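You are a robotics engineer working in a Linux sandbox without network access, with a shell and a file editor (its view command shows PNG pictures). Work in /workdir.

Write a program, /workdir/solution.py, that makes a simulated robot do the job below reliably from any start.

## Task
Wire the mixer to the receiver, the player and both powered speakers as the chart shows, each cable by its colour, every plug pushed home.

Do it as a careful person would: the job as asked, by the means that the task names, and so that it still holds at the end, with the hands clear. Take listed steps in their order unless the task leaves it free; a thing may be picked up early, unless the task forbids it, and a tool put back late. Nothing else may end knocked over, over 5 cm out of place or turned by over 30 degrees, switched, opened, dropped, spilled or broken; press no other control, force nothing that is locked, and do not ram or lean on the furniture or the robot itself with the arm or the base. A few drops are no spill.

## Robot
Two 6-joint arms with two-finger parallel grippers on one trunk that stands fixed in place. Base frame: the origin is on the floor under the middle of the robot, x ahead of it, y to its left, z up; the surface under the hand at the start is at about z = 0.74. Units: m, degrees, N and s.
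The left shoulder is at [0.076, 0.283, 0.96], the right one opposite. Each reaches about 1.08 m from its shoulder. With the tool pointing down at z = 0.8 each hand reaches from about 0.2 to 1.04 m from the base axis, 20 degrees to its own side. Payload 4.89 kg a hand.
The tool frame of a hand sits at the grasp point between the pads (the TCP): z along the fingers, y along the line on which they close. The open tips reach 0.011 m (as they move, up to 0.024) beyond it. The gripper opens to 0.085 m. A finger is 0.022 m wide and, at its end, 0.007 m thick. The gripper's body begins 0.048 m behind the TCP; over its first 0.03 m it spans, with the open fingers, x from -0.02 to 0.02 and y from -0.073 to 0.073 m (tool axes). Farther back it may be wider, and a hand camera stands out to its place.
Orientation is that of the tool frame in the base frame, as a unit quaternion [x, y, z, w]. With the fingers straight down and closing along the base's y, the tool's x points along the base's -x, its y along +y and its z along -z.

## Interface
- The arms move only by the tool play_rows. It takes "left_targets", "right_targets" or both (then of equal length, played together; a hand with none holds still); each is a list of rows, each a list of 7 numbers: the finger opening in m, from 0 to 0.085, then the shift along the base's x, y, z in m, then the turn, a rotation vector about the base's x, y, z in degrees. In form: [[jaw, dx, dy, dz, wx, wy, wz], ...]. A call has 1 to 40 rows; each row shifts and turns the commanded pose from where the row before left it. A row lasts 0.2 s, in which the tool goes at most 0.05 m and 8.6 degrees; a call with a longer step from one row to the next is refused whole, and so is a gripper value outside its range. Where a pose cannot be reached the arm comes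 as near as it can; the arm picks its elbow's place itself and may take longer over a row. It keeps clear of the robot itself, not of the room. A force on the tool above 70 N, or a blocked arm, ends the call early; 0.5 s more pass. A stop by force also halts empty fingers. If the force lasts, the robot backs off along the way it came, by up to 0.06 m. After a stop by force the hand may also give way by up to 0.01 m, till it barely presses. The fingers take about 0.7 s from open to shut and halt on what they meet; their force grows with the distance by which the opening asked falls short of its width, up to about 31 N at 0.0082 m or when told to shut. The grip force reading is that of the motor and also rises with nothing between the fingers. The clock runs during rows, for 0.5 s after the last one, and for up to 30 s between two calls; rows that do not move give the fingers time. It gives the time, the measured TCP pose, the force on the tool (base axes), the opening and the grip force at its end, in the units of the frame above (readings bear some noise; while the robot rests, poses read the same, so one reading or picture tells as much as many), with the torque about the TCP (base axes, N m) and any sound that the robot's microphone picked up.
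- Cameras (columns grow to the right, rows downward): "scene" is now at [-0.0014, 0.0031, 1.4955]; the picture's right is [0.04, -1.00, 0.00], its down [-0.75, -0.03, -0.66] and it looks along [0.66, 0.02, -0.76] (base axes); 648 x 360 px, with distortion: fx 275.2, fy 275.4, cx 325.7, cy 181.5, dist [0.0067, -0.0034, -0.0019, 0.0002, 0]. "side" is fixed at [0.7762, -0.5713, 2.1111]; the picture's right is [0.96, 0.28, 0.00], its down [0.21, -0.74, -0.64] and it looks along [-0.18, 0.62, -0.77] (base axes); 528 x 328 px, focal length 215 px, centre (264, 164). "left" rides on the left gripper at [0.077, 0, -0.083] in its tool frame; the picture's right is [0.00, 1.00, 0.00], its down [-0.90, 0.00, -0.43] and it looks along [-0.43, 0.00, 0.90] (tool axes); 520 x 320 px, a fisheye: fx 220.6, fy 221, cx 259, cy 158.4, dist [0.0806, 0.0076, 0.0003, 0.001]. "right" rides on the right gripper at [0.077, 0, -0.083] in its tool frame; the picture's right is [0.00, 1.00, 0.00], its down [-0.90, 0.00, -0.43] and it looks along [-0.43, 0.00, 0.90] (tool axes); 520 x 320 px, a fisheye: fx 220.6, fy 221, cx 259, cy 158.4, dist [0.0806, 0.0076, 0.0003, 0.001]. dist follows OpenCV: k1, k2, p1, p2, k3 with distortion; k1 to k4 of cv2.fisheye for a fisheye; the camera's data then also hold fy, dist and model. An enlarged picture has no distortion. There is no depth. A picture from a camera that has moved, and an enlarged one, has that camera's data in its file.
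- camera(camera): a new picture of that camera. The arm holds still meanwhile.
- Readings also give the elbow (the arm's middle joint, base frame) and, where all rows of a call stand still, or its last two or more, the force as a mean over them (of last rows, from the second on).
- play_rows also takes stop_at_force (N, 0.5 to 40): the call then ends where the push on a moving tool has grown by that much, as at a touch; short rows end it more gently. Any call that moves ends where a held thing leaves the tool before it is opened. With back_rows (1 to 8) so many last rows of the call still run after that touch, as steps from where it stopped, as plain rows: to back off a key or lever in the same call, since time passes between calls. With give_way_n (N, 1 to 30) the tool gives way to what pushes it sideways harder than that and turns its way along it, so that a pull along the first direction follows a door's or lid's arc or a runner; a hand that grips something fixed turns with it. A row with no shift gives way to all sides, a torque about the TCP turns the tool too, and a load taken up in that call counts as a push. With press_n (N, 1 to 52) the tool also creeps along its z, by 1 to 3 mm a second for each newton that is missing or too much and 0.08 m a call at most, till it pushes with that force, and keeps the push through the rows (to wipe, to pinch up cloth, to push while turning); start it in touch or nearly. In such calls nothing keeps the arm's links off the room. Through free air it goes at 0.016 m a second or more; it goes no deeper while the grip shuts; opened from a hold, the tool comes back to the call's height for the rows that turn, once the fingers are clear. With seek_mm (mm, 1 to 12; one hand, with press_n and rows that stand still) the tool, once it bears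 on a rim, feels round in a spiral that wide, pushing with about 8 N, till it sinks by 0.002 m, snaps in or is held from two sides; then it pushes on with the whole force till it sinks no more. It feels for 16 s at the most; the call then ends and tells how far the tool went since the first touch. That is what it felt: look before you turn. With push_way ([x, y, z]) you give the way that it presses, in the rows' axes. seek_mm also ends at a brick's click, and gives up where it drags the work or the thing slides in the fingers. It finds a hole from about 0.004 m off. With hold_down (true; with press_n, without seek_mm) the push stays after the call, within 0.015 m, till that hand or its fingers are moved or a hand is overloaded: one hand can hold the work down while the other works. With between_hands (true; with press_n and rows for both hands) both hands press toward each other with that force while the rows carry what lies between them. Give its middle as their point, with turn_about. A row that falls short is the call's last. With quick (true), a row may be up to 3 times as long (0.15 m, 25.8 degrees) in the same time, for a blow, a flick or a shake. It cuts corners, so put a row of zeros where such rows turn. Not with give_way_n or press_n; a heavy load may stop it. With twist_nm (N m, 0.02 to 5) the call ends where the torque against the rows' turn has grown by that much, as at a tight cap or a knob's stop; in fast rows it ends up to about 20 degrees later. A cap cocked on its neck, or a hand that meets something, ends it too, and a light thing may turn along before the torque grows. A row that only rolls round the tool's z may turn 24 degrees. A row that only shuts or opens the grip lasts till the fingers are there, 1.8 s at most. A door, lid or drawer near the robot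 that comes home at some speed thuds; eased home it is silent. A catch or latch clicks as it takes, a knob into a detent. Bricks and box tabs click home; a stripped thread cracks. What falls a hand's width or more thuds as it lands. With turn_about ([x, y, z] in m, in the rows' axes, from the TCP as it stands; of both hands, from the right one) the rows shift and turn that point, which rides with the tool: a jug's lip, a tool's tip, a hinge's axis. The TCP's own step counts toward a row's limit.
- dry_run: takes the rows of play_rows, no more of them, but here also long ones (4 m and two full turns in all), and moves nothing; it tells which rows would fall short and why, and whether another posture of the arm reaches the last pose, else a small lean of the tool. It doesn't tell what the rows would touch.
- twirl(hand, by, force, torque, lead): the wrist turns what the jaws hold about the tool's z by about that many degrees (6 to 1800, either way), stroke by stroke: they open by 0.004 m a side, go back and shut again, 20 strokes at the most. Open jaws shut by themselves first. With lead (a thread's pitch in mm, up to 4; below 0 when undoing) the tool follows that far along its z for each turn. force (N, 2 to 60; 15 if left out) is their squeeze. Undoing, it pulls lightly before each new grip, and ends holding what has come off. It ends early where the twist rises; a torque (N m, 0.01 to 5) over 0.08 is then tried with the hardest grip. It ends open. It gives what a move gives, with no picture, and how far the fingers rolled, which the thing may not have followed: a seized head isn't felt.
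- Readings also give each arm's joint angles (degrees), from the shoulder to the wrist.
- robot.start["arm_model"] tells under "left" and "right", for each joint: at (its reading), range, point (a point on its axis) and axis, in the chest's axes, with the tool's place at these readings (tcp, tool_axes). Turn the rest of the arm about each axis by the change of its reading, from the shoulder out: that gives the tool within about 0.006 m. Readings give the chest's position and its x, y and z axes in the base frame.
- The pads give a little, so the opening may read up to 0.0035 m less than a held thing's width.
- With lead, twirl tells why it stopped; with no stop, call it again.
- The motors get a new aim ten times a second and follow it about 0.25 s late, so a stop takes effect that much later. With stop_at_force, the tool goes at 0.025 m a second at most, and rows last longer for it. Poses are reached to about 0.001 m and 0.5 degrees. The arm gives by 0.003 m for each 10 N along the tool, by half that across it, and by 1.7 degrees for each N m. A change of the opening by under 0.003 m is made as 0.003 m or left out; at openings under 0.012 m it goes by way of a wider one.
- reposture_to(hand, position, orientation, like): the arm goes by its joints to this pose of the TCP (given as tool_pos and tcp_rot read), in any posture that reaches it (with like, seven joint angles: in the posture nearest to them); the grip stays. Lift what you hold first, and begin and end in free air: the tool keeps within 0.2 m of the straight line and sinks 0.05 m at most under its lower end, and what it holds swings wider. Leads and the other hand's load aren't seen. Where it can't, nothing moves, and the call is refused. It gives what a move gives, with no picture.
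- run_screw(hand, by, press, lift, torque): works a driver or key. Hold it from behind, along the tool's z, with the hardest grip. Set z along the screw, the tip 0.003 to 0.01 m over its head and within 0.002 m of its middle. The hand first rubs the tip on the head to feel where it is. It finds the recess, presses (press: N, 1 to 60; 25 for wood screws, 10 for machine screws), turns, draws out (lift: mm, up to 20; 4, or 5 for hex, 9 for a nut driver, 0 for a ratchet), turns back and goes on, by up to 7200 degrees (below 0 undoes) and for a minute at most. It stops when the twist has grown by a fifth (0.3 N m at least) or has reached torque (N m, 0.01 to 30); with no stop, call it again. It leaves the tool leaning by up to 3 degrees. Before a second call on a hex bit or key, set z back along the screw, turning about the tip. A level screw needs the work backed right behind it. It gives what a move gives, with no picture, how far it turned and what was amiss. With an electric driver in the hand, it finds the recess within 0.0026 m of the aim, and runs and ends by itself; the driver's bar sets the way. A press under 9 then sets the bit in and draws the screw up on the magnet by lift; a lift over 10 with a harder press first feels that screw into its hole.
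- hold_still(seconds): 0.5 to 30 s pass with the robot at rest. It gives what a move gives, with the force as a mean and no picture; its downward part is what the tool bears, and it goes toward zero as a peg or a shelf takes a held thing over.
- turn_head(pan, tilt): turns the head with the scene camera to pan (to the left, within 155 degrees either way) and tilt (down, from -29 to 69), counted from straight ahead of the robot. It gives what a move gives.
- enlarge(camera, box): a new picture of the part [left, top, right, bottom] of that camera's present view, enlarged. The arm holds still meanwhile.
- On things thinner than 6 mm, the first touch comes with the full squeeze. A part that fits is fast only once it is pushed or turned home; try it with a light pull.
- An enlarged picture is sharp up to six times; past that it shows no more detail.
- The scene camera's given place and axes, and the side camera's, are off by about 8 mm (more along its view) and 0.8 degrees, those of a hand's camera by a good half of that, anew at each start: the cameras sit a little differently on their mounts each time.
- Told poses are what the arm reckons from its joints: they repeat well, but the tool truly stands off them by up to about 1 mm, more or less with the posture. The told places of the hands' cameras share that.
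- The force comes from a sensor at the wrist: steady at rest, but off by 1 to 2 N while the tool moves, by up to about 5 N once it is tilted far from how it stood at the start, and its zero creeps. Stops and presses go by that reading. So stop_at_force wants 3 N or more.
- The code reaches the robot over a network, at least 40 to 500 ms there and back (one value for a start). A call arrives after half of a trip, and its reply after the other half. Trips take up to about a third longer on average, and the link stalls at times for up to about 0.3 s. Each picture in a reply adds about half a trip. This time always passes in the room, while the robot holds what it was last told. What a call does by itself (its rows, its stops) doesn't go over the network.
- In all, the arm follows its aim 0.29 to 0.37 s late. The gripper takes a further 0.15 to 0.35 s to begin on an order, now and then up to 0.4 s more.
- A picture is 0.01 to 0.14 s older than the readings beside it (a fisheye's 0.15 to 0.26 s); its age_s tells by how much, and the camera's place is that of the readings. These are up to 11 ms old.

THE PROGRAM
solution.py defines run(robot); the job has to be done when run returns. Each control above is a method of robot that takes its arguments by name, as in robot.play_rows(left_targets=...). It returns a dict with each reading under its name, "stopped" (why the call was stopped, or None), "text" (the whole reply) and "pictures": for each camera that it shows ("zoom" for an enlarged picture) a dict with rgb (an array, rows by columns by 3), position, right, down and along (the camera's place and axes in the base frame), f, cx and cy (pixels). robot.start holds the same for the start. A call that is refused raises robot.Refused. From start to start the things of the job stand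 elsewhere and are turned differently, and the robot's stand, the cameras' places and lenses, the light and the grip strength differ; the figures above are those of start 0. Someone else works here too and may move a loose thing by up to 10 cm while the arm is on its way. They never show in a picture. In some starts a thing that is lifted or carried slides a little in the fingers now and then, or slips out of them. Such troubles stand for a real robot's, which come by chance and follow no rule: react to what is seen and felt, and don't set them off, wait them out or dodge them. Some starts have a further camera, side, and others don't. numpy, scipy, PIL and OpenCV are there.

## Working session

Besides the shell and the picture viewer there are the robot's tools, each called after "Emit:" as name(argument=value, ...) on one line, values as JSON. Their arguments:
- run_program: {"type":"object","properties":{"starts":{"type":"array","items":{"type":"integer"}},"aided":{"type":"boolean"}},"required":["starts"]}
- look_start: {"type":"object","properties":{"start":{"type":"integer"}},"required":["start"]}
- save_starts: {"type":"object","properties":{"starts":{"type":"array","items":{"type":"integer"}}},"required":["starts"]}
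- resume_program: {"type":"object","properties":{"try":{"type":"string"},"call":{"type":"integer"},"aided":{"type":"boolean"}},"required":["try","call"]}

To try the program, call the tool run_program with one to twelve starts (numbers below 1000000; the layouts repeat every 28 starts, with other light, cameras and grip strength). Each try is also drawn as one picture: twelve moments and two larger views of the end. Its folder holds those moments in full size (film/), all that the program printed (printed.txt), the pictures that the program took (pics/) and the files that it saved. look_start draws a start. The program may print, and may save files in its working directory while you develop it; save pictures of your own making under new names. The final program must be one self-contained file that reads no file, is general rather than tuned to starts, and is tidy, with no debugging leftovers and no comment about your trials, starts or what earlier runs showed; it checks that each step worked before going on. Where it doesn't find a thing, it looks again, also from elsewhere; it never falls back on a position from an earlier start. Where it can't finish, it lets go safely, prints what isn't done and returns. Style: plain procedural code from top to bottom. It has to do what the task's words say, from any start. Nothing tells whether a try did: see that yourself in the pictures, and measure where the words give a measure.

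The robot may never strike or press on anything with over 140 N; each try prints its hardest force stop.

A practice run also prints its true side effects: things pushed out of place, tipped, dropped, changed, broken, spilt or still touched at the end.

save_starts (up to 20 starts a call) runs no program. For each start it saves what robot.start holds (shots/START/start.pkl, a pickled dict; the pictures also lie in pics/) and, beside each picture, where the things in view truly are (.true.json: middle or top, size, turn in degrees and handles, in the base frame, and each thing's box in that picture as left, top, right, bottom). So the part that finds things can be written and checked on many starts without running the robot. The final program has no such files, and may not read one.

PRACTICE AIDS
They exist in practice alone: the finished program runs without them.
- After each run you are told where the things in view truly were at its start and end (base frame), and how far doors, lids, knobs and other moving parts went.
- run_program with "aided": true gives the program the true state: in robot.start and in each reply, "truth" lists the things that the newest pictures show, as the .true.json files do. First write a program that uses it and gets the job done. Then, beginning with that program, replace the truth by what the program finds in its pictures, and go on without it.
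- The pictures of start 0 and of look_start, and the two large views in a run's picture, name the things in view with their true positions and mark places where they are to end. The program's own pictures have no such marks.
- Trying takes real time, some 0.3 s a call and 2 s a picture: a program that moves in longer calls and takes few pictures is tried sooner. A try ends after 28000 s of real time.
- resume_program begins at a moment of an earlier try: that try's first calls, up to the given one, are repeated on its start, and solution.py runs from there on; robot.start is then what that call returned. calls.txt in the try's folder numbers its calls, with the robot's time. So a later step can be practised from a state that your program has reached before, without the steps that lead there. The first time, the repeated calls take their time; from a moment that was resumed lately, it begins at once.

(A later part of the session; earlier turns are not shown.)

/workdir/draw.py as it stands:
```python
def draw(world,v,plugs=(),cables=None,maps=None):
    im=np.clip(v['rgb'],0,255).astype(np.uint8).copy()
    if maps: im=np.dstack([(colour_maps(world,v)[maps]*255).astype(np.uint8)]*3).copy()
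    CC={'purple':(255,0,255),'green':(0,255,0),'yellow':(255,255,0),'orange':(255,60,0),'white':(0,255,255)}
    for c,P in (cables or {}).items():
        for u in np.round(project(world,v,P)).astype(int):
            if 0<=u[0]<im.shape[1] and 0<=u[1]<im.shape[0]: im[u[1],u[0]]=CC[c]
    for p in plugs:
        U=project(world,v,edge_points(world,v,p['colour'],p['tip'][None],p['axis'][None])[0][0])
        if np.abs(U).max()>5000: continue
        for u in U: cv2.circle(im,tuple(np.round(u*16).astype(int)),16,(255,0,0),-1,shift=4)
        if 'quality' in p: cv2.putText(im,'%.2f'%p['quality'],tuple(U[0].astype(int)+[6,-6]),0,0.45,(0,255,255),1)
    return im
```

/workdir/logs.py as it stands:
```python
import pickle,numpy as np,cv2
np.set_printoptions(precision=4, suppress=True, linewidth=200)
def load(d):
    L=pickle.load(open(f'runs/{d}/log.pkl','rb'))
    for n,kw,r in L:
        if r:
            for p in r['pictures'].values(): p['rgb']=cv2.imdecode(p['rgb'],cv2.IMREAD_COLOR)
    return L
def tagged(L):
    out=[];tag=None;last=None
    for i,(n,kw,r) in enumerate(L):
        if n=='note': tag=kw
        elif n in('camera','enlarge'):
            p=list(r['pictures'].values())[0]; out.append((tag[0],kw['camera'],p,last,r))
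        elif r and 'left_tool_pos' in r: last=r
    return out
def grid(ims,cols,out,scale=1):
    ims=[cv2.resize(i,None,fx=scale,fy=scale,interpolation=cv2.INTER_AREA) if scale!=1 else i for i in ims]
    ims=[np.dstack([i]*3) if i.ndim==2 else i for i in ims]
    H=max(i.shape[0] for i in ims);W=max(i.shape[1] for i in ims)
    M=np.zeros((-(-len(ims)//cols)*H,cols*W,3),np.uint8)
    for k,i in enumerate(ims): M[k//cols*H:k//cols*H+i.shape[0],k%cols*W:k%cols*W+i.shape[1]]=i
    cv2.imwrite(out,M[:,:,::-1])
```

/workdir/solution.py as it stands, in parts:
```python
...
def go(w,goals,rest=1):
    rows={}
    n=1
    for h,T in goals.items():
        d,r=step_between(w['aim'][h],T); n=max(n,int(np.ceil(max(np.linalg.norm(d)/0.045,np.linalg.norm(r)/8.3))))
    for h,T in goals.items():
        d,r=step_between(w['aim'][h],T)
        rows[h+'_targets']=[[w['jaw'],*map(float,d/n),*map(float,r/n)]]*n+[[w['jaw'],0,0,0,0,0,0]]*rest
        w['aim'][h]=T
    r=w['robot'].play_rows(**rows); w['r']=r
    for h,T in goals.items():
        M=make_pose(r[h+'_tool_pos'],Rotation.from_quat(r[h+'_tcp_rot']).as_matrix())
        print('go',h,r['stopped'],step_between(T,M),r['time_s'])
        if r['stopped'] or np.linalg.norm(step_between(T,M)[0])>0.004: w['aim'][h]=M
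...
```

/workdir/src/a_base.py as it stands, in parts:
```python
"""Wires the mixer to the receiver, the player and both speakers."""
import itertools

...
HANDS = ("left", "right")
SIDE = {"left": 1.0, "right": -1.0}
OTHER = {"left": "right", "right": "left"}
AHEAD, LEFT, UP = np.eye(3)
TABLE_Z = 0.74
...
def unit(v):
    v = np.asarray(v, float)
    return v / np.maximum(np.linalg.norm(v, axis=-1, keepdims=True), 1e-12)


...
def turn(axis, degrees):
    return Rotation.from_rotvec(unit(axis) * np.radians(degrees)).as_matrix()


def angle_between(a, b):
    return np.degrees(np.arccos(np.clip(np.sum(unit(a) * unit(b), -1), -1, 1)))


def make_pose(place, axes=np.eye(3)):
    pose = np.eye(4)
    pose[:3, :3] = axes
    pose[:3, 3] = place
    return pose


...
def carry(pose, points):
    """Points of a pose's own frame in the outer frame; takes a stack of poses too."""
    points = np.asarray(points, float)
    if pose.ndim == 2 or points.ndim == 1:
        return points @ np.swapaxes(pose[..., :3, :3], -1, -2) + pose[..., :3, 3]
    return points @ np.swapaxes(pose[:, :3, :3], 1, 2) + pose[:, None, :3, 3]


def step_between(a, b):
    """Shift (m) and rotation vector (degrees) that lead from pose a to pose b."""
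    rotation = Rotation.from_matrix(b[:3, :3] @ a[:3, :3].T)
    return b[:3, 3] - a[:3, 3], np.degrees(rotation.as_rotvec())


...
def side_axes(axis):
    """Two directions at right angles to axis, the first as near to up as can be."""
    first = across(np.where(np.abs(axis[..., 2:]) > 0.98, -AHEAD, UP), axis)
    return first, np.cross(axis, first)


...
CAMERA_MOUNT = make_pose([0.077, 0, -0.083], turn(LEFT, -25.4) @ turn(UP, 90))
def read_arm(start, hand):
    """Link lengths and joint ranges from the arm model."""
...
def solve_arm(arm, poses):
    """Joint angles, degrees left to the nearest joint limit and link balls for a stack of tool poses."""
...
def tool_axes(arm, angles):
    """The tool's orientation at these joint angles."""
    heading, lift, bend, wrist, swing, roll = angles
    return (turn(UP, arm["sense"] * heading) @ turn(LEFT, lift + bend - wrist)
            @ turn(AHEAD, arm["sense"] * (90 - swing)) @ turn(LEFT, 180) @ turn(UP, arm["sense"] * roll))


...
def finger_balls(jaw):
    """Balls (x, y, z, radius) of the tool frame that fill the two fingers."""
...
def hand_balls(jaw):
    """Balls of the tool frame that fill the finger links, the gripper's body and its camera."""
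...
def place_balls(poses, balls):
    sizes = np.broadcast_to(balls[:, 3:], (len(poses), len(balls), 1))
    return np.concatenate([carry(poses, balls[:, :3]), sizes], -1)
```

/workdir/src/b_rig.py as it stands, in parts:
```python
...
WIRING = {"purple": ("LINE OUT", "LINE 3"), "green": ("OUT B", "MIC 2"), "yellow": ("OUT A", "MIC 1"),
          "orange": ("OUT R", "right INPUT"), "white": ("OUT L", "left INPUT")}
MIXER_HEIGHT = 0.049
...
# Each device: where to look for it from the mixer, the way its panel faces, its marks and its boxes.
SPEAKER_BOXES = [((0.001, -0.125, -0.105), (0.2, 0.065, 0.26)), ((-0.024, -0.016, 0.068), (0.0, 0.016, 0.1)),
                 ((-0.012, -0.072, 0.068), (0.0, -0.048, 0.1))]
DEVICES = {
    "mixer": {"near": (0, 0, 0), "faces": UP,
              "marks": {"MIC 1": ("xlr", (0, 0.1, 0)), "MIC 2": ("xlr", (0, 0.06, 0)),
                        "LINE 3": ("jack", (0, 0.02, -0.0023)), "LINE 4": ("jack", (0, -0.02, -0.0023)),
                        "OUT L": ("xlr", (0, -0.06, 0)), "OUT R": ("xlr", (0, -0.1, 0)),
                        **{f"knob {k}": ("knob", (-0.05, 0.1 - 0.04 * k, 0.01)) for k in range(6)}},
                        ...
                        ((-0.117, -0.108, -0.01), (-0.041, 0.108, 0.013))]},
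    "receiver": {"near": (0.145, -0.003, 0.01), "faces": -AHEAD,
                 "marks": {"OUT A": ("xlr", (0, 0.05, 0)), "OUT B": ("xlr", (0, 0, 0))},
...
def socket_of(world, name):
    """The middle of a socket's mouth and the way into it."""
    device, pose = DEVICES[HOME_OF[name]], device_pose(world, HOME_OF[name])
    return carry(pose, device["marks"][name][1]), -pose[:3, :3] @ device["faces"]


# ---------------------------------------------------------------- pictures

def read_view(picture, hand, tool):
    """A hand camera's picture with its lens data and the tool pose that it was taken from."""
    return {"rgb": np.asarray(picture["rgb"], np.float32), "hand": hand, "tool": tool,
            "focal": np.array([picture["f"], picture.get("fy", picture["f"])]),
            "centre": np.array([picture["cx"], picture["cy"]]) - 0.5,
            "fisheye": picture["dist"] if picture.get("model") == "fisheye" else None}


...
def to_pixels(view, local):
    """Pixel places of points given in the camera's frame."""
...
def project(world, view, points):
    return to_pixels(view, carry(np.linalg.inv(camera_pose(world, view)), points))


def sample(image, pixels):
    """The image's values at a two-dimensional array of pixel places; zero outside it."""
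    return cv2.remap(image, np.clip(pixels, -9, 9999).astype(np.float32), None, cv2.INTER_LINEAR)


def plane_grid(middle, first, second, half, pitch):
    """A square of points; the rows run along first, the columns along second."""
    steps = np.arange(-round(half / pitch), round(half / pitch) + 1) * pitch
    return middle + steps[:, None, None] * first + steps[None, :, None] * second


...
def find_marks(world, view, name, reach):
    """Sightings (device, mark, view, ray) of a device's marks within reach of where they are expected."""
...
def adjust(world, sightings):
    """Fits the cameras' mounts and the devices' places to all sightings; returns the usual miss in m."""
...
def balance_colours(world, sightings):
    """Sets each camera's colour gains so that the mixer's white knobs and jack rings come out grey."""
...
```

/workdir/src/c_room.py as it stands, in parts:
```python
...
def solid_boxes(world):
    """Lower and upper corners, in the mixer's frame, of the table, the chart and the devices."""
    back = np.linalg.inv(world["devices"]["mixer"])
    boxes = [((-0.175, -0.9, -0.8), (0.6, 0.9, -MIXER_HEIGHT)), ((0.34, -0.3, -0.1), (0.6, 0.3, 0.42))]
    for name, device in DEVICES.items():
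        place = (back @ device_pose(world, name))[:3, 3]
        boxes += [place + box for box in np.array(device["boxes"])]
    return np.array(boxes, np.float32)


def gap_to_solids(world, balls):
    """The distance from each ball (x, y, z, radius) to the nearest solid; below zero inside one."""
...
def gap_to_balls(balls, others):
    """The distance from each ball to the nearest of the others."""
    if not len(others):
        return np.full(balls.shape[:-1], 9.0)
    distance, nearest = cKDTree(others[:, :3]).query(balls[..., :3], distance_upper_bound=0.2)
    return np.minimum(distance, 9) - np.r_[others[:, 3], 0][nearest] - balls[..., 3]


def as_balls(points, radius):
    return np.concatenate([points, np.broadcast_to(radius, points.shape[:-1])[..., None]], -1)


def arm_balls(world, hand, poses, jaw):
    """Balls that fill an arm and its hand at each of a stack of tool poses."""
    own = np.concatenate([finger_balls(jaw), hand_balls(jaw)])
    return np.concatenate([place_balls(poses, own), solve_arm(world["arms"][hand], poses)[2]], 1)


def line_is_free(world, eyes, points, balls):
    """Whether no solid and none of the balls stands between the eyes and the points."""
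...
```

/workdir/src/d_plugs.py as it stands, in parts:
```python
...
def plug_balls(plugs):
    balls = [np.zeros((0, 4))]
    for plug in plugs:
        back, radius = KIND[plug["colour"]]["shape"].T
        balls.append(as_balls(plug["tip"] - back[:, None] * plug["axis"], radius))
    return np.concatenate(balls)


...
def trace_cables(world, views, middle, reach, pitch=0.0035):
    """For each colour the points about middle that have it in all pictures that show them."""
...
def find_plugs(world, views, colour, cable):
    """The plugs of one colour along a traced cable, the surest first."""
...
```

View /workdir/v/m1.png

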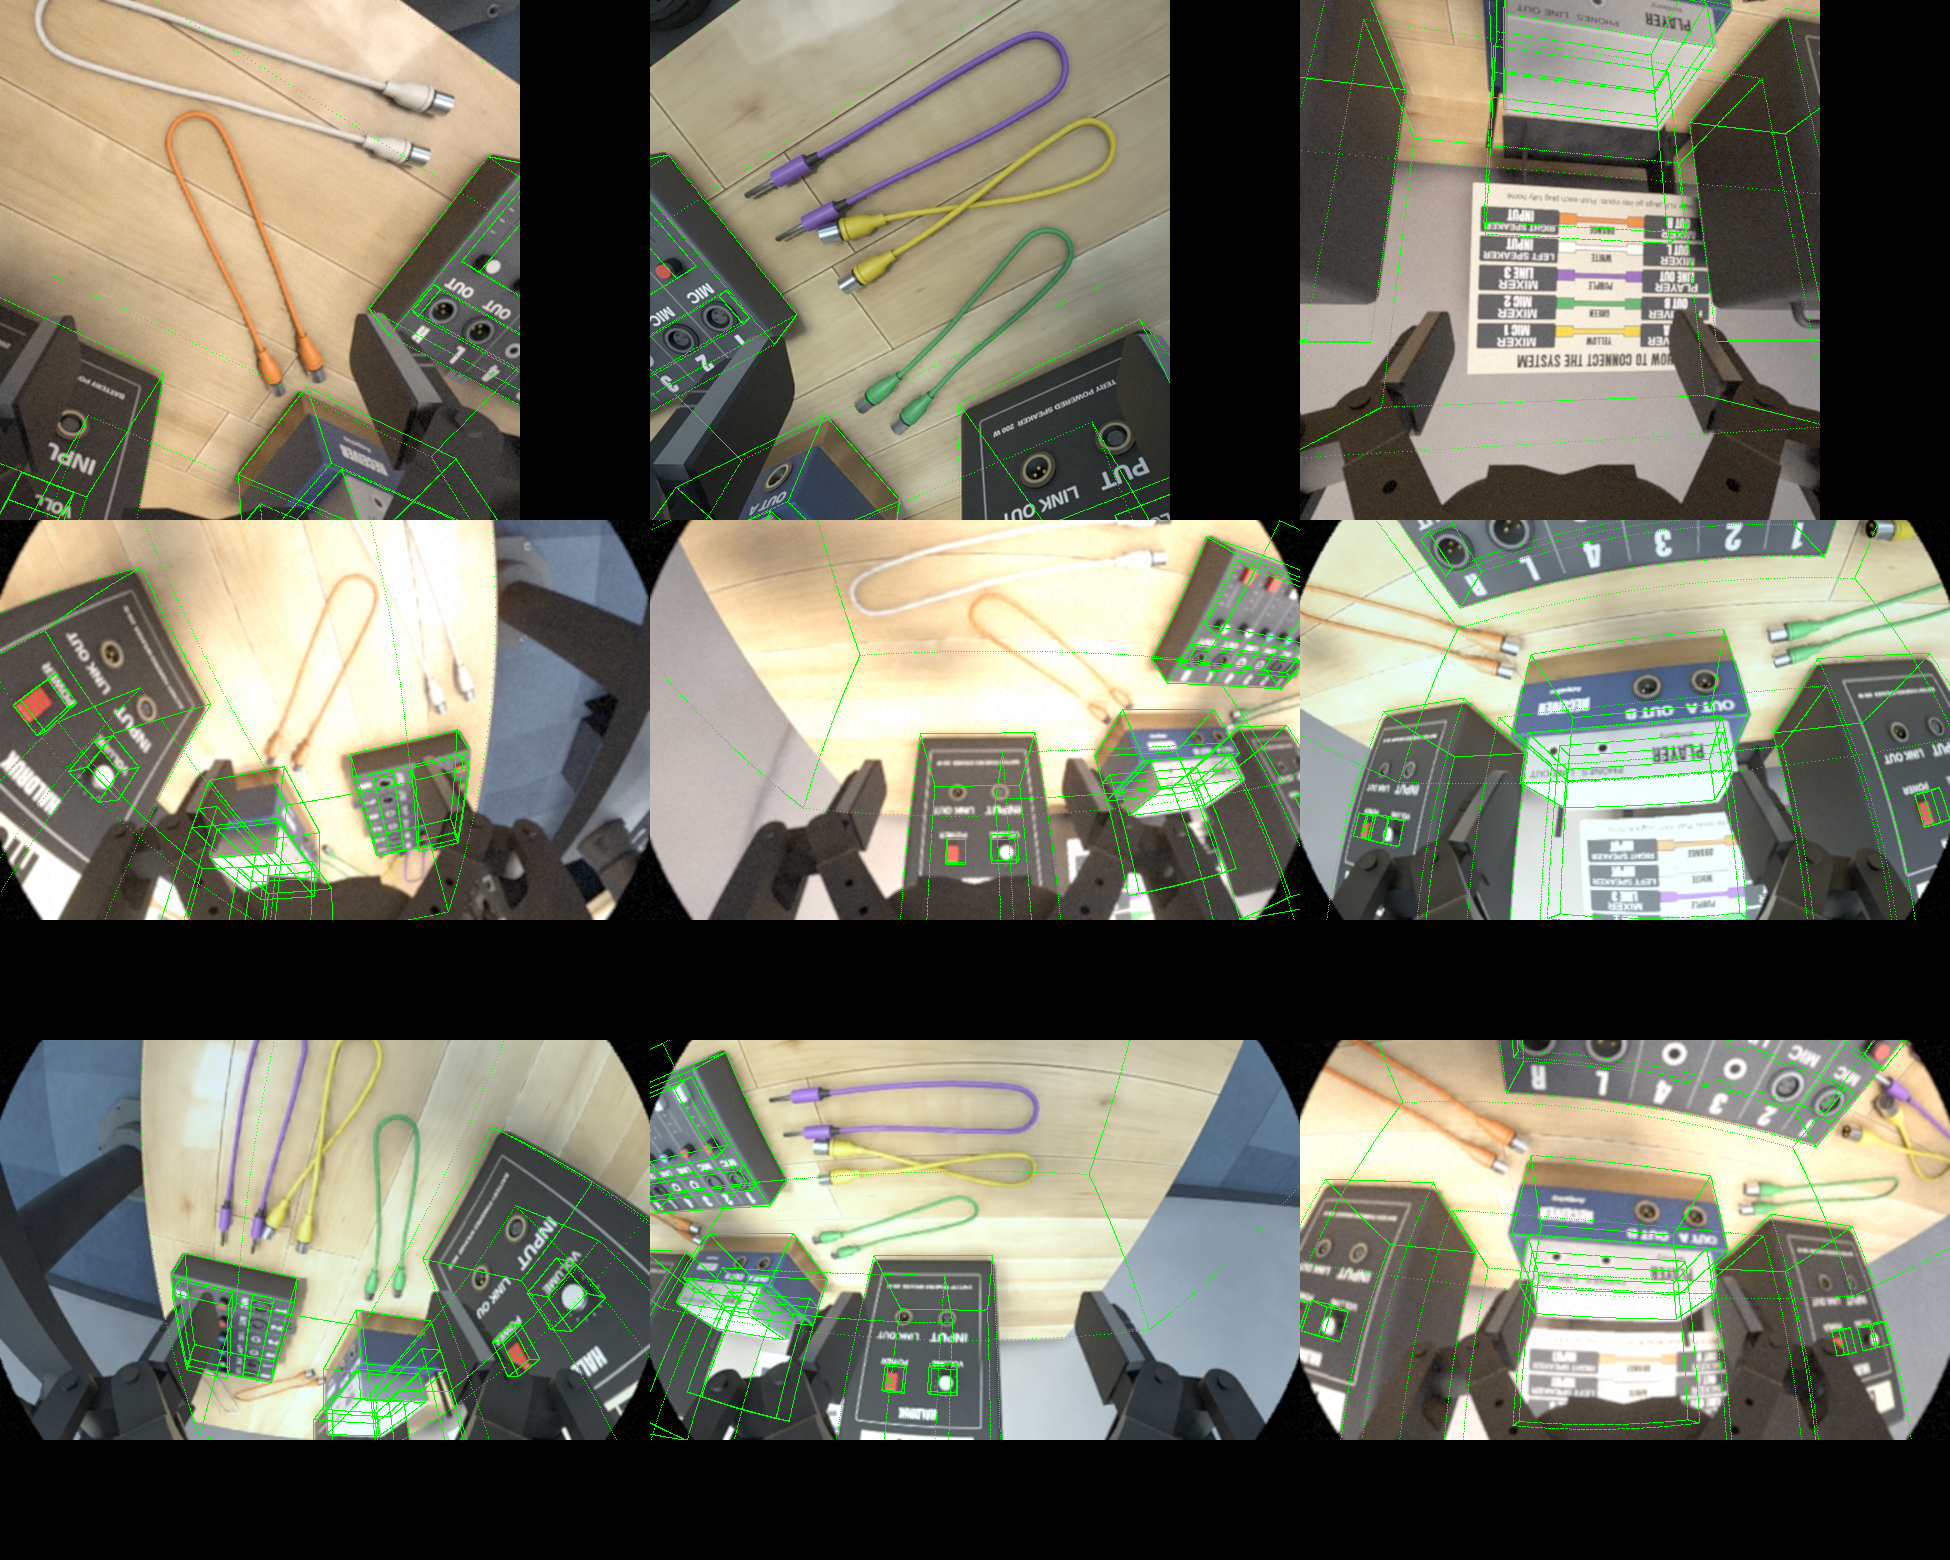

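```bash
cd /workdir && sed -i 's/(0.2, 0.065, 0.26))/(0.2, 0.065, 0.3))/' src/b_rig.py && sed -i 's/((-0.175, -0.9, -0.8)/((-0.2, -0.9, -0.8)/' src/c_room.py && cat > src/e_move.py <<'E'


# ---------------------------------------------------------------- moving

OPEN = 0.085


def tool_pose(world, hand):
    reading = world["reading"]
    return make_pose(reading[hand + "_tool_pos"], Rotation.from_quat(reading[hand + "_tcp_rot"]).as_matrix())


def standing_arm(world, hand):
    return arm_balls(world, hand, tool_pose(world, hand)[None], world["reading"][hand + "_width"])[0]


def play(world, hand, steps, **options):
    """Plays steps (shift and turn) at the hand's present opening; returns why it stopped, or None."""
    for first in range(0, len(steps), 40):
        rows = [[world["jaw"][hand], *map(float, step)] for step in steps[first:first + 40]]
        world["reading"] = world["robot"].play_rows(**{hand + "_targets": rows}, **options)
        world["heard"] += " ".join(re.findall("heard:.*", world["reading"]["text"]))
        if world["reading"]["stopped"]:
            break
    return world["reading"]["stopped"]


def set_jaw(world, hand, width):
    world["jaw"][hand] = float(width)
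    play(world, hand, np.zeros((3, 6)))


def follow(world, hand, poses, pace=0.045, **options):
    """Moves straight from pose to pose, by at most pace (m) a row; returns why it stopped, or None."""
    steps, last = [], tool_pose(world, hand)
    for pose in poses:
        shift, rotation = step_between(last, pose)
        count = int(max(np.linalg.norm(shift) / pace, np.linalg.norm(rotation) / 8.4)) + 1
        steps += [np.r_[shift, rotation] / count] * count
        last = pose
    return play(world, hand, steps + [np.zeros(6)], **options)


def outer_plug(pose, plug):
    """A plug given in a pose's own frame, in the outer frame."""
    return {**plug, "tip": carry(pose, plug["tip"]), "axis": pose[:3, :3] @ plug["axis"]}


def room_at(world, hand, poses, jaw):
    """For each pose the gap (m) that the fingers keep from all that is fixed, the gap that the rest
    of the arm keeps, and the joint angles; the gaps are below zero where it can't be reached."""
    angles, spare, links = solve_arm(world["arms"][hand], poses)
    fingers = finger_balls(jaw)
    balls = np.concatenate([place_balls(poses, np.concatenate([fingers, hand_balls(jaw)])), links], 1)
    gaps = np.minimum(gap_to_solids(world, balls), gap_to_balls(balls, plug_balls(world["seated"].values())))
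    gaps[spare < 3] = -1
    return gaps[:, :len(fingers)].min(1), gaps[:, len(fingers):].min(1), angles


def brushing(world, balls, ignore=None):
    """For each pose's balls, how deep (m) they reach into the cables; plugged cables count more."""
    depth = np.zeros(len(balls))
    for colour, points in world["cables"].items():
        if colour != ignore:
            plugged = sum(socket in world["seated"] for socket in WIRING[colour])
            depth += (1 + plugged) * np.maximum(-gap_to_balls(balls, as_balls(points, 0.002)).min(1), 0)
    return depth


def routes(world, hand, start, goal):
    """Ways from start to goal as stacks of poses, the short ones first."""
    arm = world["arms"][hand]
    first, last = solve_arm(arm, np.array([start, goal]))[0]
    a, b = start[:3, 3], goal[:3, 3]
    turning = angle_between(*np.array([start, goal])[:, :3, :3].swapaxes(1, 2)).max() + 0.3 * np.abs(last - first).max()
    corners = [(a, b)]
    for rise, back in ((0, 0), (0.04, 0), (0.04, 0.05), (0.1, 0), (0.08, 0.11), (0.16, 0.05), (0.22, 0.15)):
        height = max(min(a[2], b[2]) + rise, min(max(a[2], b[2]) + rise, 1.12))
        corners.append([np.array([p[0] - back, p[1], max(p[2], height)]) for p in (a, b)])
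    for over_a, over_b in corners:
        poses = []
        for p, q, low, high in ((a, over_a, 0, 0), (over_a, over_b, 0, 1), (over_b, b, 1, 1)):
            count = int(np.ceil(max(np.linalg.norm(q - p) / 0.03, (high - low) * turning / 8)))
            for share in np.linspace(0, 1, count + 1)[1:]:
                angles = first + (low + share * (high - low)) * (last - first)
                poses.append(make_pose(p + share * (q - p), tool_axes(arm, angles)))
        yield np.array(poses[:-1] + [goal])


def best_route(world, hand, goal):
    """The best free way to a pose and the gap that it keeps from the other arm, or None."""
    start, jaw, held = tool_pose(world, hand), world["reading"][hand + "_width"], world["held"].get(hand)
    other, best = standing_arm(world, OTHER[hand]), (np.inf, None)
    for poses in routes(world, hand, start, goal):
        poses = np.concatenate([[start], poses])
        fingers, rest, angles = room_at(world, hand, poses, jaw)
        balls, gap = arm_balls(world, hand, poses, jaw), np.minimum(fingers, rest)
        if held:
            load = place_balls(poses, plug_balls([held]))
            balls = np.concatenate([balls, load], 1)
            gap = np.min([gap, gap_to_solids(world, load).min(1),
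                          gap_to_balls(load, plug_balls(world["seated"].values())).min(1)], 0)
        gone = np.r_[0, np.cumsum(np.linalg.norm(np.diff(poses[:, :3, 3], axis=0), axis=1))]
        wanted = np.minimum(0.018, np.minimum(max(gap[0], -0.005) + 0.2 * gone, gap[-1] + 0.2 * (gone[-1] - gone)))
        if np.any(gap[1:] < wanted[1:] - 0.002) or gap[-1] < 0 or np.abs(np.diff(angles, axis=0)).max() > 45:
            continue
        apart = gap_to_balls(balls[1:], other).min()
        cost = gone[-1] + 10 * brushing(world, balls, held and held["colour"]).sum() + 0.5 * (apart < 0.03)
        if cost < best[0]:
            best = cost, (poses[1:], apart)
    return best[1]


def travel(world, hand, goal, make_room=True):
    """Takes a hand to a pose by a free way, parking the other if need be; tells whether it got there."""
    route = best_route(world, hand, goal)
    if route and route[1] < 0.03 and make_room and park(world, OTHER[hand]):
        route = best_route(world, hand, goal)
    if not route or route[1] < 0.015:
        return False
    follow(world, hand, route[0])
    shift, rotation = step_between(tool_pose(world, hand), goal)
    return np.linalg.norm(shift) < 0.008 and np.linalg.norm(rotation) < 4


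def park(world, hand):
    rest = make_pose([0.4, 0.52 * SIDE[hand], 1.1], turn(UP, 20 * SIDE[hand]) @ turn(LEFT, 180))
    return travel(world, hand, rest, make_room=False)


# ---------------------------------------------------------------- looking

def snapshot(world, hand, target, radius):
    """An enlarged picture of what lies within radius of target, or None if that is out of view."""
    lens, tool = world["lenses"][hand], tool_pose(world, hand)
    local = carry(np.linalg.inv(tool @ world["mount"][hand]), target)
    size, middle = np.array(lens["rgb"].shape[1::-1]), to_pixels(lens, local)
    if np.any(middle < 0) or np.any(middle > size) or local[2] < 0.02:
        return None
    half = int(np.clip(lens["focal"][0] * np.arctan(radius / np.linalg.norm(local)), 28, size[1] / 2 - 1))
    corner = np.clip(middle - half, 0, size - 2 * half).astype(int)
    reply = world["robot"].enlarge(camera=hand, box=[*corner.tolist(), *(corner + 2 * half).tolist()])
    view = read_view(reply["pictures"]["zoom"], hand, tool)
    view["scale"] = view["focal"][0] / local[2]
    view["arms"] = np.concatenate([standing_arm(world, side) for side in HANDS])
    return view


def view_poses(target, way, distance, within):
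    """Tool poses that show the target, clear of the fingers, from up to within degrees off way."""
    first, second = side_axes(way)
    ways = [way] + [turn(first * np.cos(k) + second * np.sin(k), off) @ way
                    for off in np.linspace(0, within, 4)[1:] for k in np.arange(8) * np.pi / 4]
    poses, costs = [], []
    rolls = np.array([make_pose(0, turn(UP, roll) @ turn(AHEAD, -10)) for roll in range(0, 360, 20)])
    for direction, farther in itertools.product(ways, (1, 1.25, 1.6)):
        frame = make_pose(target + farther * distance * direction, np.stack([*side_axes(-direction), -direction], 1))
        poses.append(frame @ rolls @ np.linalg.inv(CAMERA_MOUNT))
        costs += [angle_between(direction, way) / 15 + 3 * (farther - 1)] * len(rolls)
    return np.concatenate(poses), np.array(costs)


def look(world, hands, target, radius, way, distance, within=25):
    """Brings one of the hands' cameras to about distance from the target, on the side that way
    points to, and returns its enlarged picture; None where no such view can be had."""
    poses, costs = view_poses(target, unit(way), distance, within)
    eyes, options = carry(poses, CAMERA_MOUNT[:3, 3]), []
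    for hand in hands:
        arm, other = world["arms"][hand], standing_arm(world, OTHER[hand])
        angles, spare, _ = solve_arm(arm, poses)
        cost = costs + np.abs(angles - solve_arm(arm, tool_pose(world, hand)[None])[0]).max(1) / 70
        cost += np.abs(angles[:, 5]) / 200
        usable = np.flatnonzero((spare > 8) & line_is_free(world, eyes, target, other))
        usable = usable[np.argsort(cost[usable])[:400]]
        if len(usable):
            balls = arm_balls(world, hand, poses[usable], OPEN)
            free = np.minimum(gap_to_solids(world, balls), gap_to_balls(balls, other) - 0.01).min(1) > 0.04
            free &= brushing(world, balls + [0, 0, 0, 0.015]) == 0
            options += [(cost[k], hand, k) for k in usable[free]]
    for _, hand, k in sorted(options)[:18:3]:
        if travel(world, hand, poses[k], make_room=len(hands) > 1):
            return snapshot(world, hand, target, radius)
    return None


# ---------------------------------------------------------------- finding the equipment

def blobs(mask, grid, least, most):
    count, _, stats, middles = cv2.connectedComponentsWithStats(mask.astype(np.uint8))
    return [grid[round(middles[k, 1]), round(middles[k, 0])] for k in range(1, count) if least <= stats[k, 4] <= most]


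def spot_mixer(world, view):
    """The mixer's rough pose from its row of two red and two blue knobs, or None."""
    knob = np.array(DEVICES["mixer"]["marks"]["knob 0"][1])
    grid = plane_grid(np.array([0.6, 0, TABLE_Z + MIXER_HEIGHT + knob[2]]), AHEAD, LEFT, 0.55, 0.0015)
    red, green, blue = np.moveaxis(sample(cv2.GaussianBlur(view["rgb"], (0, 0), 1), project(world, view, grid)), -1, 0)
    reds = blobs((red > 1.5 * green + 15) & (green < 1.4 * blue + 10), grid, 12, 100)
    blues = blobs(blue > 1.3 * red + 25, grid, 12, 100)
    for first, last in itertools.product(reds, blues):
        row = first - last
        if (abs(np.linalg.norm(row) - 0.12) < 0.012
                and np.linalg.norm(reds - (first - row / 3), axis=1).min() < 0.004
                and np.linalg.norm(blues - (last + row / 3), axis=1).min() < 0.004):
            axes = np.stack([np.cross(unit(row), UP), unit(row), UP], 1)
            return make_pose((first + last) / 2 - axes @ (knob - 0.06 * LEFT), axes)
    return None


def find_mixer(world):
    """Draws both hands back and up, then looks over the table until the mixer shows."""
    for side, yaw in ((0.2, -20), (0.2, 10), (0.35, -45), (0.35, 20)):
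        for hand in HANDS:
            axes = turn(UP, yaw * SIDE[hand]) @ turn(LEFT, 160)
            follow(world, hand, [make_pose([0.46, side * SIDE[hand], 1.08], axes)])
        for hand in HANDS:
            target = carry(tool_pose(world, hand) @ CAMERA_MOUNT, [0, 0, 0.4])
            pose = spot_mixer(world, snapshot(world, hand, target - 0.12 * SIDE[hand] * LEFT, 0.33))
            if pose is not None:
                world["devices"]["mixer"] = pose
                return True
    return False


def survey_equipment(world):
    """Measures every device's place and, with them, how the cameras truly sit; returns those not found."""
    axes, shots = world["devices"]["mixer"][:3, :3], []

    def shoot(hands, names, radius, way, distance):
        middle = np.mean([socket_of(world, mark)[0] for name in names for mark in DEVICES[name]["marks"]], 0)
        view = look(world, hands, middle + 0.004 * axes @ unit(way), radius, axes @ way, distance)
        shots.extend((view, name) for name in names if view)

    def fit():
        sightings = []
        for reach in (0.025, 0.01):
            sightings = [seen for view, name in shots for seen in find_marks(world, view, name, reach)]
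            if sightings:
                adjust(world, sightings)
        views = {name: {id(seen[2]) for seen in sightings if seen[0] == name} for name in DEVICES}
        return sightings, [name for name in DEVICES if len(views[name]) < (4 if name == "mixer" else 2)]

    for hand in HANDS:
        other = OTHER[hand]
        for way in ((-1, -0.5 * SIDE[other], 0.8), (-1, 0.4 * SIDE[other], 0.8)):
            shoot([other], [other + " speaker"], 0.075, way, 0.28)
        for way in ((-0.6, 0.1 * SIDE[hand], 1), (0.1, 0.7 * SIDE[hand], 1), (0.2, -0.3 * SIDE[hand], 1)):
            shoot([hand], ["mixer"], 0.135, way, 0.24)
        shoot([hand], ["receiver", "player"], 0.1, (-1, 0.5 * SIDE[hand], 0.8), 0.26)
        park(world, hand)
    sightings, missing = fit()
    for way in ((-1, 0, 1.2), (-1, 0.7, 0.6), (-1, -0.7, 0.6)):
        for name in missing:
            shoot(HANDS, [name], 0.13, way, 0.3)
        if missing:
            sightings, missing = fit()
    if "mixer" not in missing:
        balance_colours(world, sightings)
    return missing
E
sed -i 's/^import itertools$/import itertools\nimport re/' src/a_base.py
cat > x_survey.py <<'E'


def new_world(robot):
    start = robot.start
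    world = {"robot": robot, "reading": start, "heard": "", "jaw": dict.fromkeys(HANDS, OPEN),
             "arms": {hand: read_arm(start, hand) for hand in HANDS},
             "lenses": {hand: read_view(start["pictures"][hand], hand, None) for hand in HANDS},
             "mount": dict.fromkeys(HANDS, CAMERA_MOUNT), "told mount": dict.fromkeys(HANDS, CAMERA_MOUNT), "gains": {},
             "devices": {}, "seated": {}, "cables": {}, "held": {}, "plugs": {}}
    return world

def run(robot):
    world=new_world(robot); robot.world=world
    print(find_mixer(world), world['devices']['mixer'][:3,3])
    print(survey_equipment(world), world['reading']['time_s'])
    M=world['devices']['mixer']
    print(M[:3,3],[((T[:3,3]-M[:3,3]-DEVICES[n]['near'])*1000).round(1).tolist() for n,T in world['devices'].items()])
    for h in HANDS:
        mid=carry(M,[0.03,0.25*SIDE[h],-0.04])
        views=[look(world,[h],mid,0.21,w,0.38) for w in ((0.15,0.45,1),(-0.5,0,1),(0.15,-0.45,1))]
        views=[v for v in views if v]
        t=time.time(); C=trace_cables(world,views,mid,0.24); t=time.time()-t
        P=[]
        for c in C:
            Q=find_plugs(world,views,c,C[c]); P+=Q; print(h,len(views),c,len(C[c]),[round(float(q['quality']),2) for q in Q],end='; ')
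            if Q and Q[0]['quality']>0.45 and c!='purple':
                q=Q[0]; m=np.mean([p['tip'] for p in Q[:2]],0)
                v=look(world,[h],m+0.004*UP,0.045,q['axis']+0.9*UP,0.2)
                if v: robot.dump('face',world,views=[v],plugs=Q[:2],more=views)
        print(round(t,1)); robot.dump('survey',world,views=views,plugs=P,cables=C,mid=mid)
        park(world,h)
E
cat > rec.py <<'E'

# ---- development harness
import pickle, time, traceback
np.set_printoptions(precision=4, suppress=True, linewidth=200)
class Rec:
    def __init__(s, robot):
        s.robot=robot; s.start=robot.start; s.Refused=robot.Refused; s.log=[('start',{},s.pack(robot.start))]; s.real={}; s.t0=time.time(); s.n=0; s.world=None; s.cache={}
        s.f=open('trace.txt','w')
    def say(s,*a):
        print('[%d %.0fs]'%(s.n,s.world['reading']['time_s'] if s.world else 0),*a,file=s.f,flush=True)
    def pack(s,r):
        return {k:v for k,v in r.items() if k!='pictures'}
    def slim(s,x):
        if isinstance(x,dict):
            if 'rgb' in x:
                if 'slim' not in x: x['slim']={k:(cv2.imencode('.png',v.astype(np.uint8))[1] if k=='rgb' else v) for k,v in x.items() if k in('rgb','hand','tool','focal','centre','fisheye','scale','arms')}
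                return x['slim']
            return {k:s.slim(v) for k,v in x.items() if k not in('robot','pictures')}
        if isinstance(x,(list,tuple)): return type(x)(s.slim(v) for v in x)
        return x
    def dump(s,tag,world,**kw): s.log.append(('dump',dict(tag=tag,call=s.n,world=s.slim(world),**s.slim(kw)),None))
    def __getattr__(s,name):
        f=getattr(s.robot,name)
        def g(**kw):
            t=time.time(); s.n+=1; r=f(**kw); e=s.real.setdefault(name,[0,0.]); e[0]+=1; e[1]+=time.time()-t
            s.log.append((name,kw,s.pack(r)))
            x=[l for l in r['text'].split('\n') if l.startswith(('heard','stopped')) or 'first touch' in l or 'short' in l]
            if x: s.say('     !',' | '.join(x).replace('; the commanded pose is now the measured one','')[:260])
            return r
        return g
    def save(s):
        pickle.dump(s.log,open('log.pkl','wb')); print('REAL',{k:(n,round(t)) for k,(n,t) in s.real.items()},round(time.time()-s.t0),'cpu',round(time.process_time()))
_run=run
def run(robot):
    global R
    R=Rec(robot)
    try: _run(R)
    except Exception: print(traceback.format_exc()[-900:])
    finally: R.save()
E
cat > dl.py <<'E'
import glob,pickle,sys,time
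exec(compile(''.join(open(f).read() for f in sorted(glob.glob('src/*.py'))),'solution.py','exec'))
exec(open('draw.py').read())
from logs import grid
def unslim(x):
    if isinstance(x,dict):
        if 'rgb' in x:
            return {**x,'rgb':cv2.imdecode(x['rgb'],cv2.IMREAD_COLOR).astype(np.float32)}
        return {k:unslim(v) for k,v in x.items()}
    if isinstance(x,(list,tuple)): return type(x)(unslim(v) for v in x)
    return x
def rawlog(d): return pickle.load(open((d if d.startswith('runs') else f'runs/{d}')+'/log.pkl','rb'))
def dumps(d,tag=None,call=None):
    for n,kw,r in rawlog(d):
        if n=='dump' and tag in(None,kw['tag']) and call in (None,kw['call']): yield unslim(kw)
E
cat src/*.py x_survey.py rec.py > solution.py; cat > t5.py <<'E'
exec(open('dl.py').read())
for s in range(28):
    st=pickle.load(open(f'shots/{s}/start.pkl','rb'))
    w={'reading':st,'mount':dict.fromkeys(HANDS,CAMERA_MOUNT)}
    r=[spot_mixer(w,read_view(st['pictures'][h],h,tool_pose(w,h))) for h in HANDS]
    print(s,np.round(st['left_tool_pos'],2),np.round(st['right_tool_pos'],2),[None if x is None else x[:2,3].round(3) for x in r],[angle_between(tool_pose(w,h)[:3,:3].T,tool_axes(read_arm(st,h),solve_arm(read_arm(st,h),tool_pose(w,h)[None])[0][0]).T).max().round(1).item() for h in HANDS])
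E
python3 t5.py
```

```text
0 [0.62 0.35 1.11] [ 0.54 -0.14  1.01] [array([0.587, 0.03 ]), array([0.575, 0.027])] [0.0, 0.0]
1 [0.56 0.29 1.03] [ 0.59 -0.17  1.01] [array([0.626, 0.032]), array([0.626, 0.028])] [0.0, 0.0]
2 [0.64 0.25 1.05] [ 0.55 -0.33  1.08] [array([ 0.527, -0.059]), None] [0.0, 0.0]
3 [0.68 0.36 1.02] [ 0.55 -0.12  1.11] [array([0.576, 0.028]), array([0.575, 0.037])] [0.0, 0.0]
4 [0.52 0.42 1.  ] [ 0.6  -0.16  1.07] [None, array([0.671, 0.129])] [0.0, 0.0]
5 [0.51 0.4  1.09] [ 0.61 -0.11  1.07] [array([0.571, 0.082]), array([0.575, 0.076])] [0.0, 0.0]
6 [0.51 0.23 1.1 ] [ 0.65 -0.29  1.07] [array([ 0.725, -0.021]), array([ 0.726, -0.011])] [0.0, 0.0]
7 [0.67 0.41 1.01] [ 0.53 -0.17  1.05] [array([0.626, 0.082]), array([0.627, 0.085])] [0.0, 0.0]
8 [0.58 0.22 1.09] [ 0.61 -0.25  1.03] [array([ 0.528, -0.06 ]), array([ 0.526, -0.068])] [0.0, 0.0]
9 [0.61 0.3  1.1 ] [ 0.57 -0.2   1.08] [array([ 0.581, -0.018]), array([ 0.574, -0.021])] [0.0, 0.0]
10 [0.63 0.33 1.08] [ 0.54 -0.15  1.09] [array([0.623, 0.028]), array([0.631, 0.021])] [0.0, 0.0]
11 [0.65 0.39 1.04] [ 0.57 -0.24  1.05] [array([0.683, 0.03 ]), array([0.677, 0.03 ])] [0.0, 0.0]
12 [0.54 0.16 1.09] [ 0.67 -0.28  1.05] [array([ 0.73 , -0.077]), array([ 0.722, -0.075])] [0.0, 0.0]
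13 [0.62 0.35 1.09] [ 0.53 -0.17  1.1 ] [array([0.624, 0.073]), array([0.629, 0.079])] [0.0, 0.0]
14 [0.51 0.44 1.09] [ 0.55 -0.12  1.08] [array([0.73 , 0.136]), None] [0.0, 0.0]
15 [0.59 0.28 1.03] [ 0.53 -0.19  1.09] [array([ 0.527, -0.018]), array([ 0.53 , -0.018])] [0.0, 0.0]
16 [0.48 0.29 1.09] [ 0.55 -0.08  1.01] [array([0.676, 0.083]), array([0.677, 0.08 ])] [0.0, 0.0]
17 [0.67 0.37 1.  ] [ 0.61 -0.17  1.04] [array([ 0.574, -0.027]), array([ 0.581, -0.019])] [0.0, 0.0]
18 [0.64 0.4  1.02] [ 0.55 -0.1   1.09] [array([0.625, 0.078]), array([0.623, 0.077])] [0.0, 0.0]
19 [0.52 0.4  1.  ] [ 0.54 -0.15  1.04] [None, None] [0.0, 0.0]
20 [0.51 0.32 1.05] [ 0.61 -0.14  1.02] [array([0.624, 0.126]), array([0.628, 0.133])] [0.0, 0.0]
21 [0.69 0.37 1.01] [ 0.51 -0.23  1.02] [array([ 0.631, -0.024]), array([ 0.626, -0.03 ])] [0.0, 0.0]
22 [0.57 0.25 1.05] [ 0.52 -0.2   1.1 ] [array([ 0.626, -0.068]), None] [0.0, 0.0]
23 [0.56 0.26 1.03] [ 0.54 -0.13  1.1 ] [array([0.633, 0.033]), None] [0.0, 0.0]
24 [0.52 0.42 1.02] [ 0.56 -0.04  1.03] [array([0.622, 0.132]), array([0.63 , 0.128])] [0.0, 0.0]
25 [0.64 0.4  1.03] [ 0.61 -0.19  1.05] [array([0.626, 0.073]), array([0.624, 0.083])] [0.0, 0.0]
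26 [0.66 0.36 1.05] [ 0.67 -0.24  1.01] [array([0.726, 0.034]), array([0.728, 0.036])] [0.0, 0.0]
27 [0.66 0.29 1.05] [ 0.56 -0.22  1.08] [array([0.629, 0.027]), array([0.625, 0.024])] [0.0, 0.0]
```

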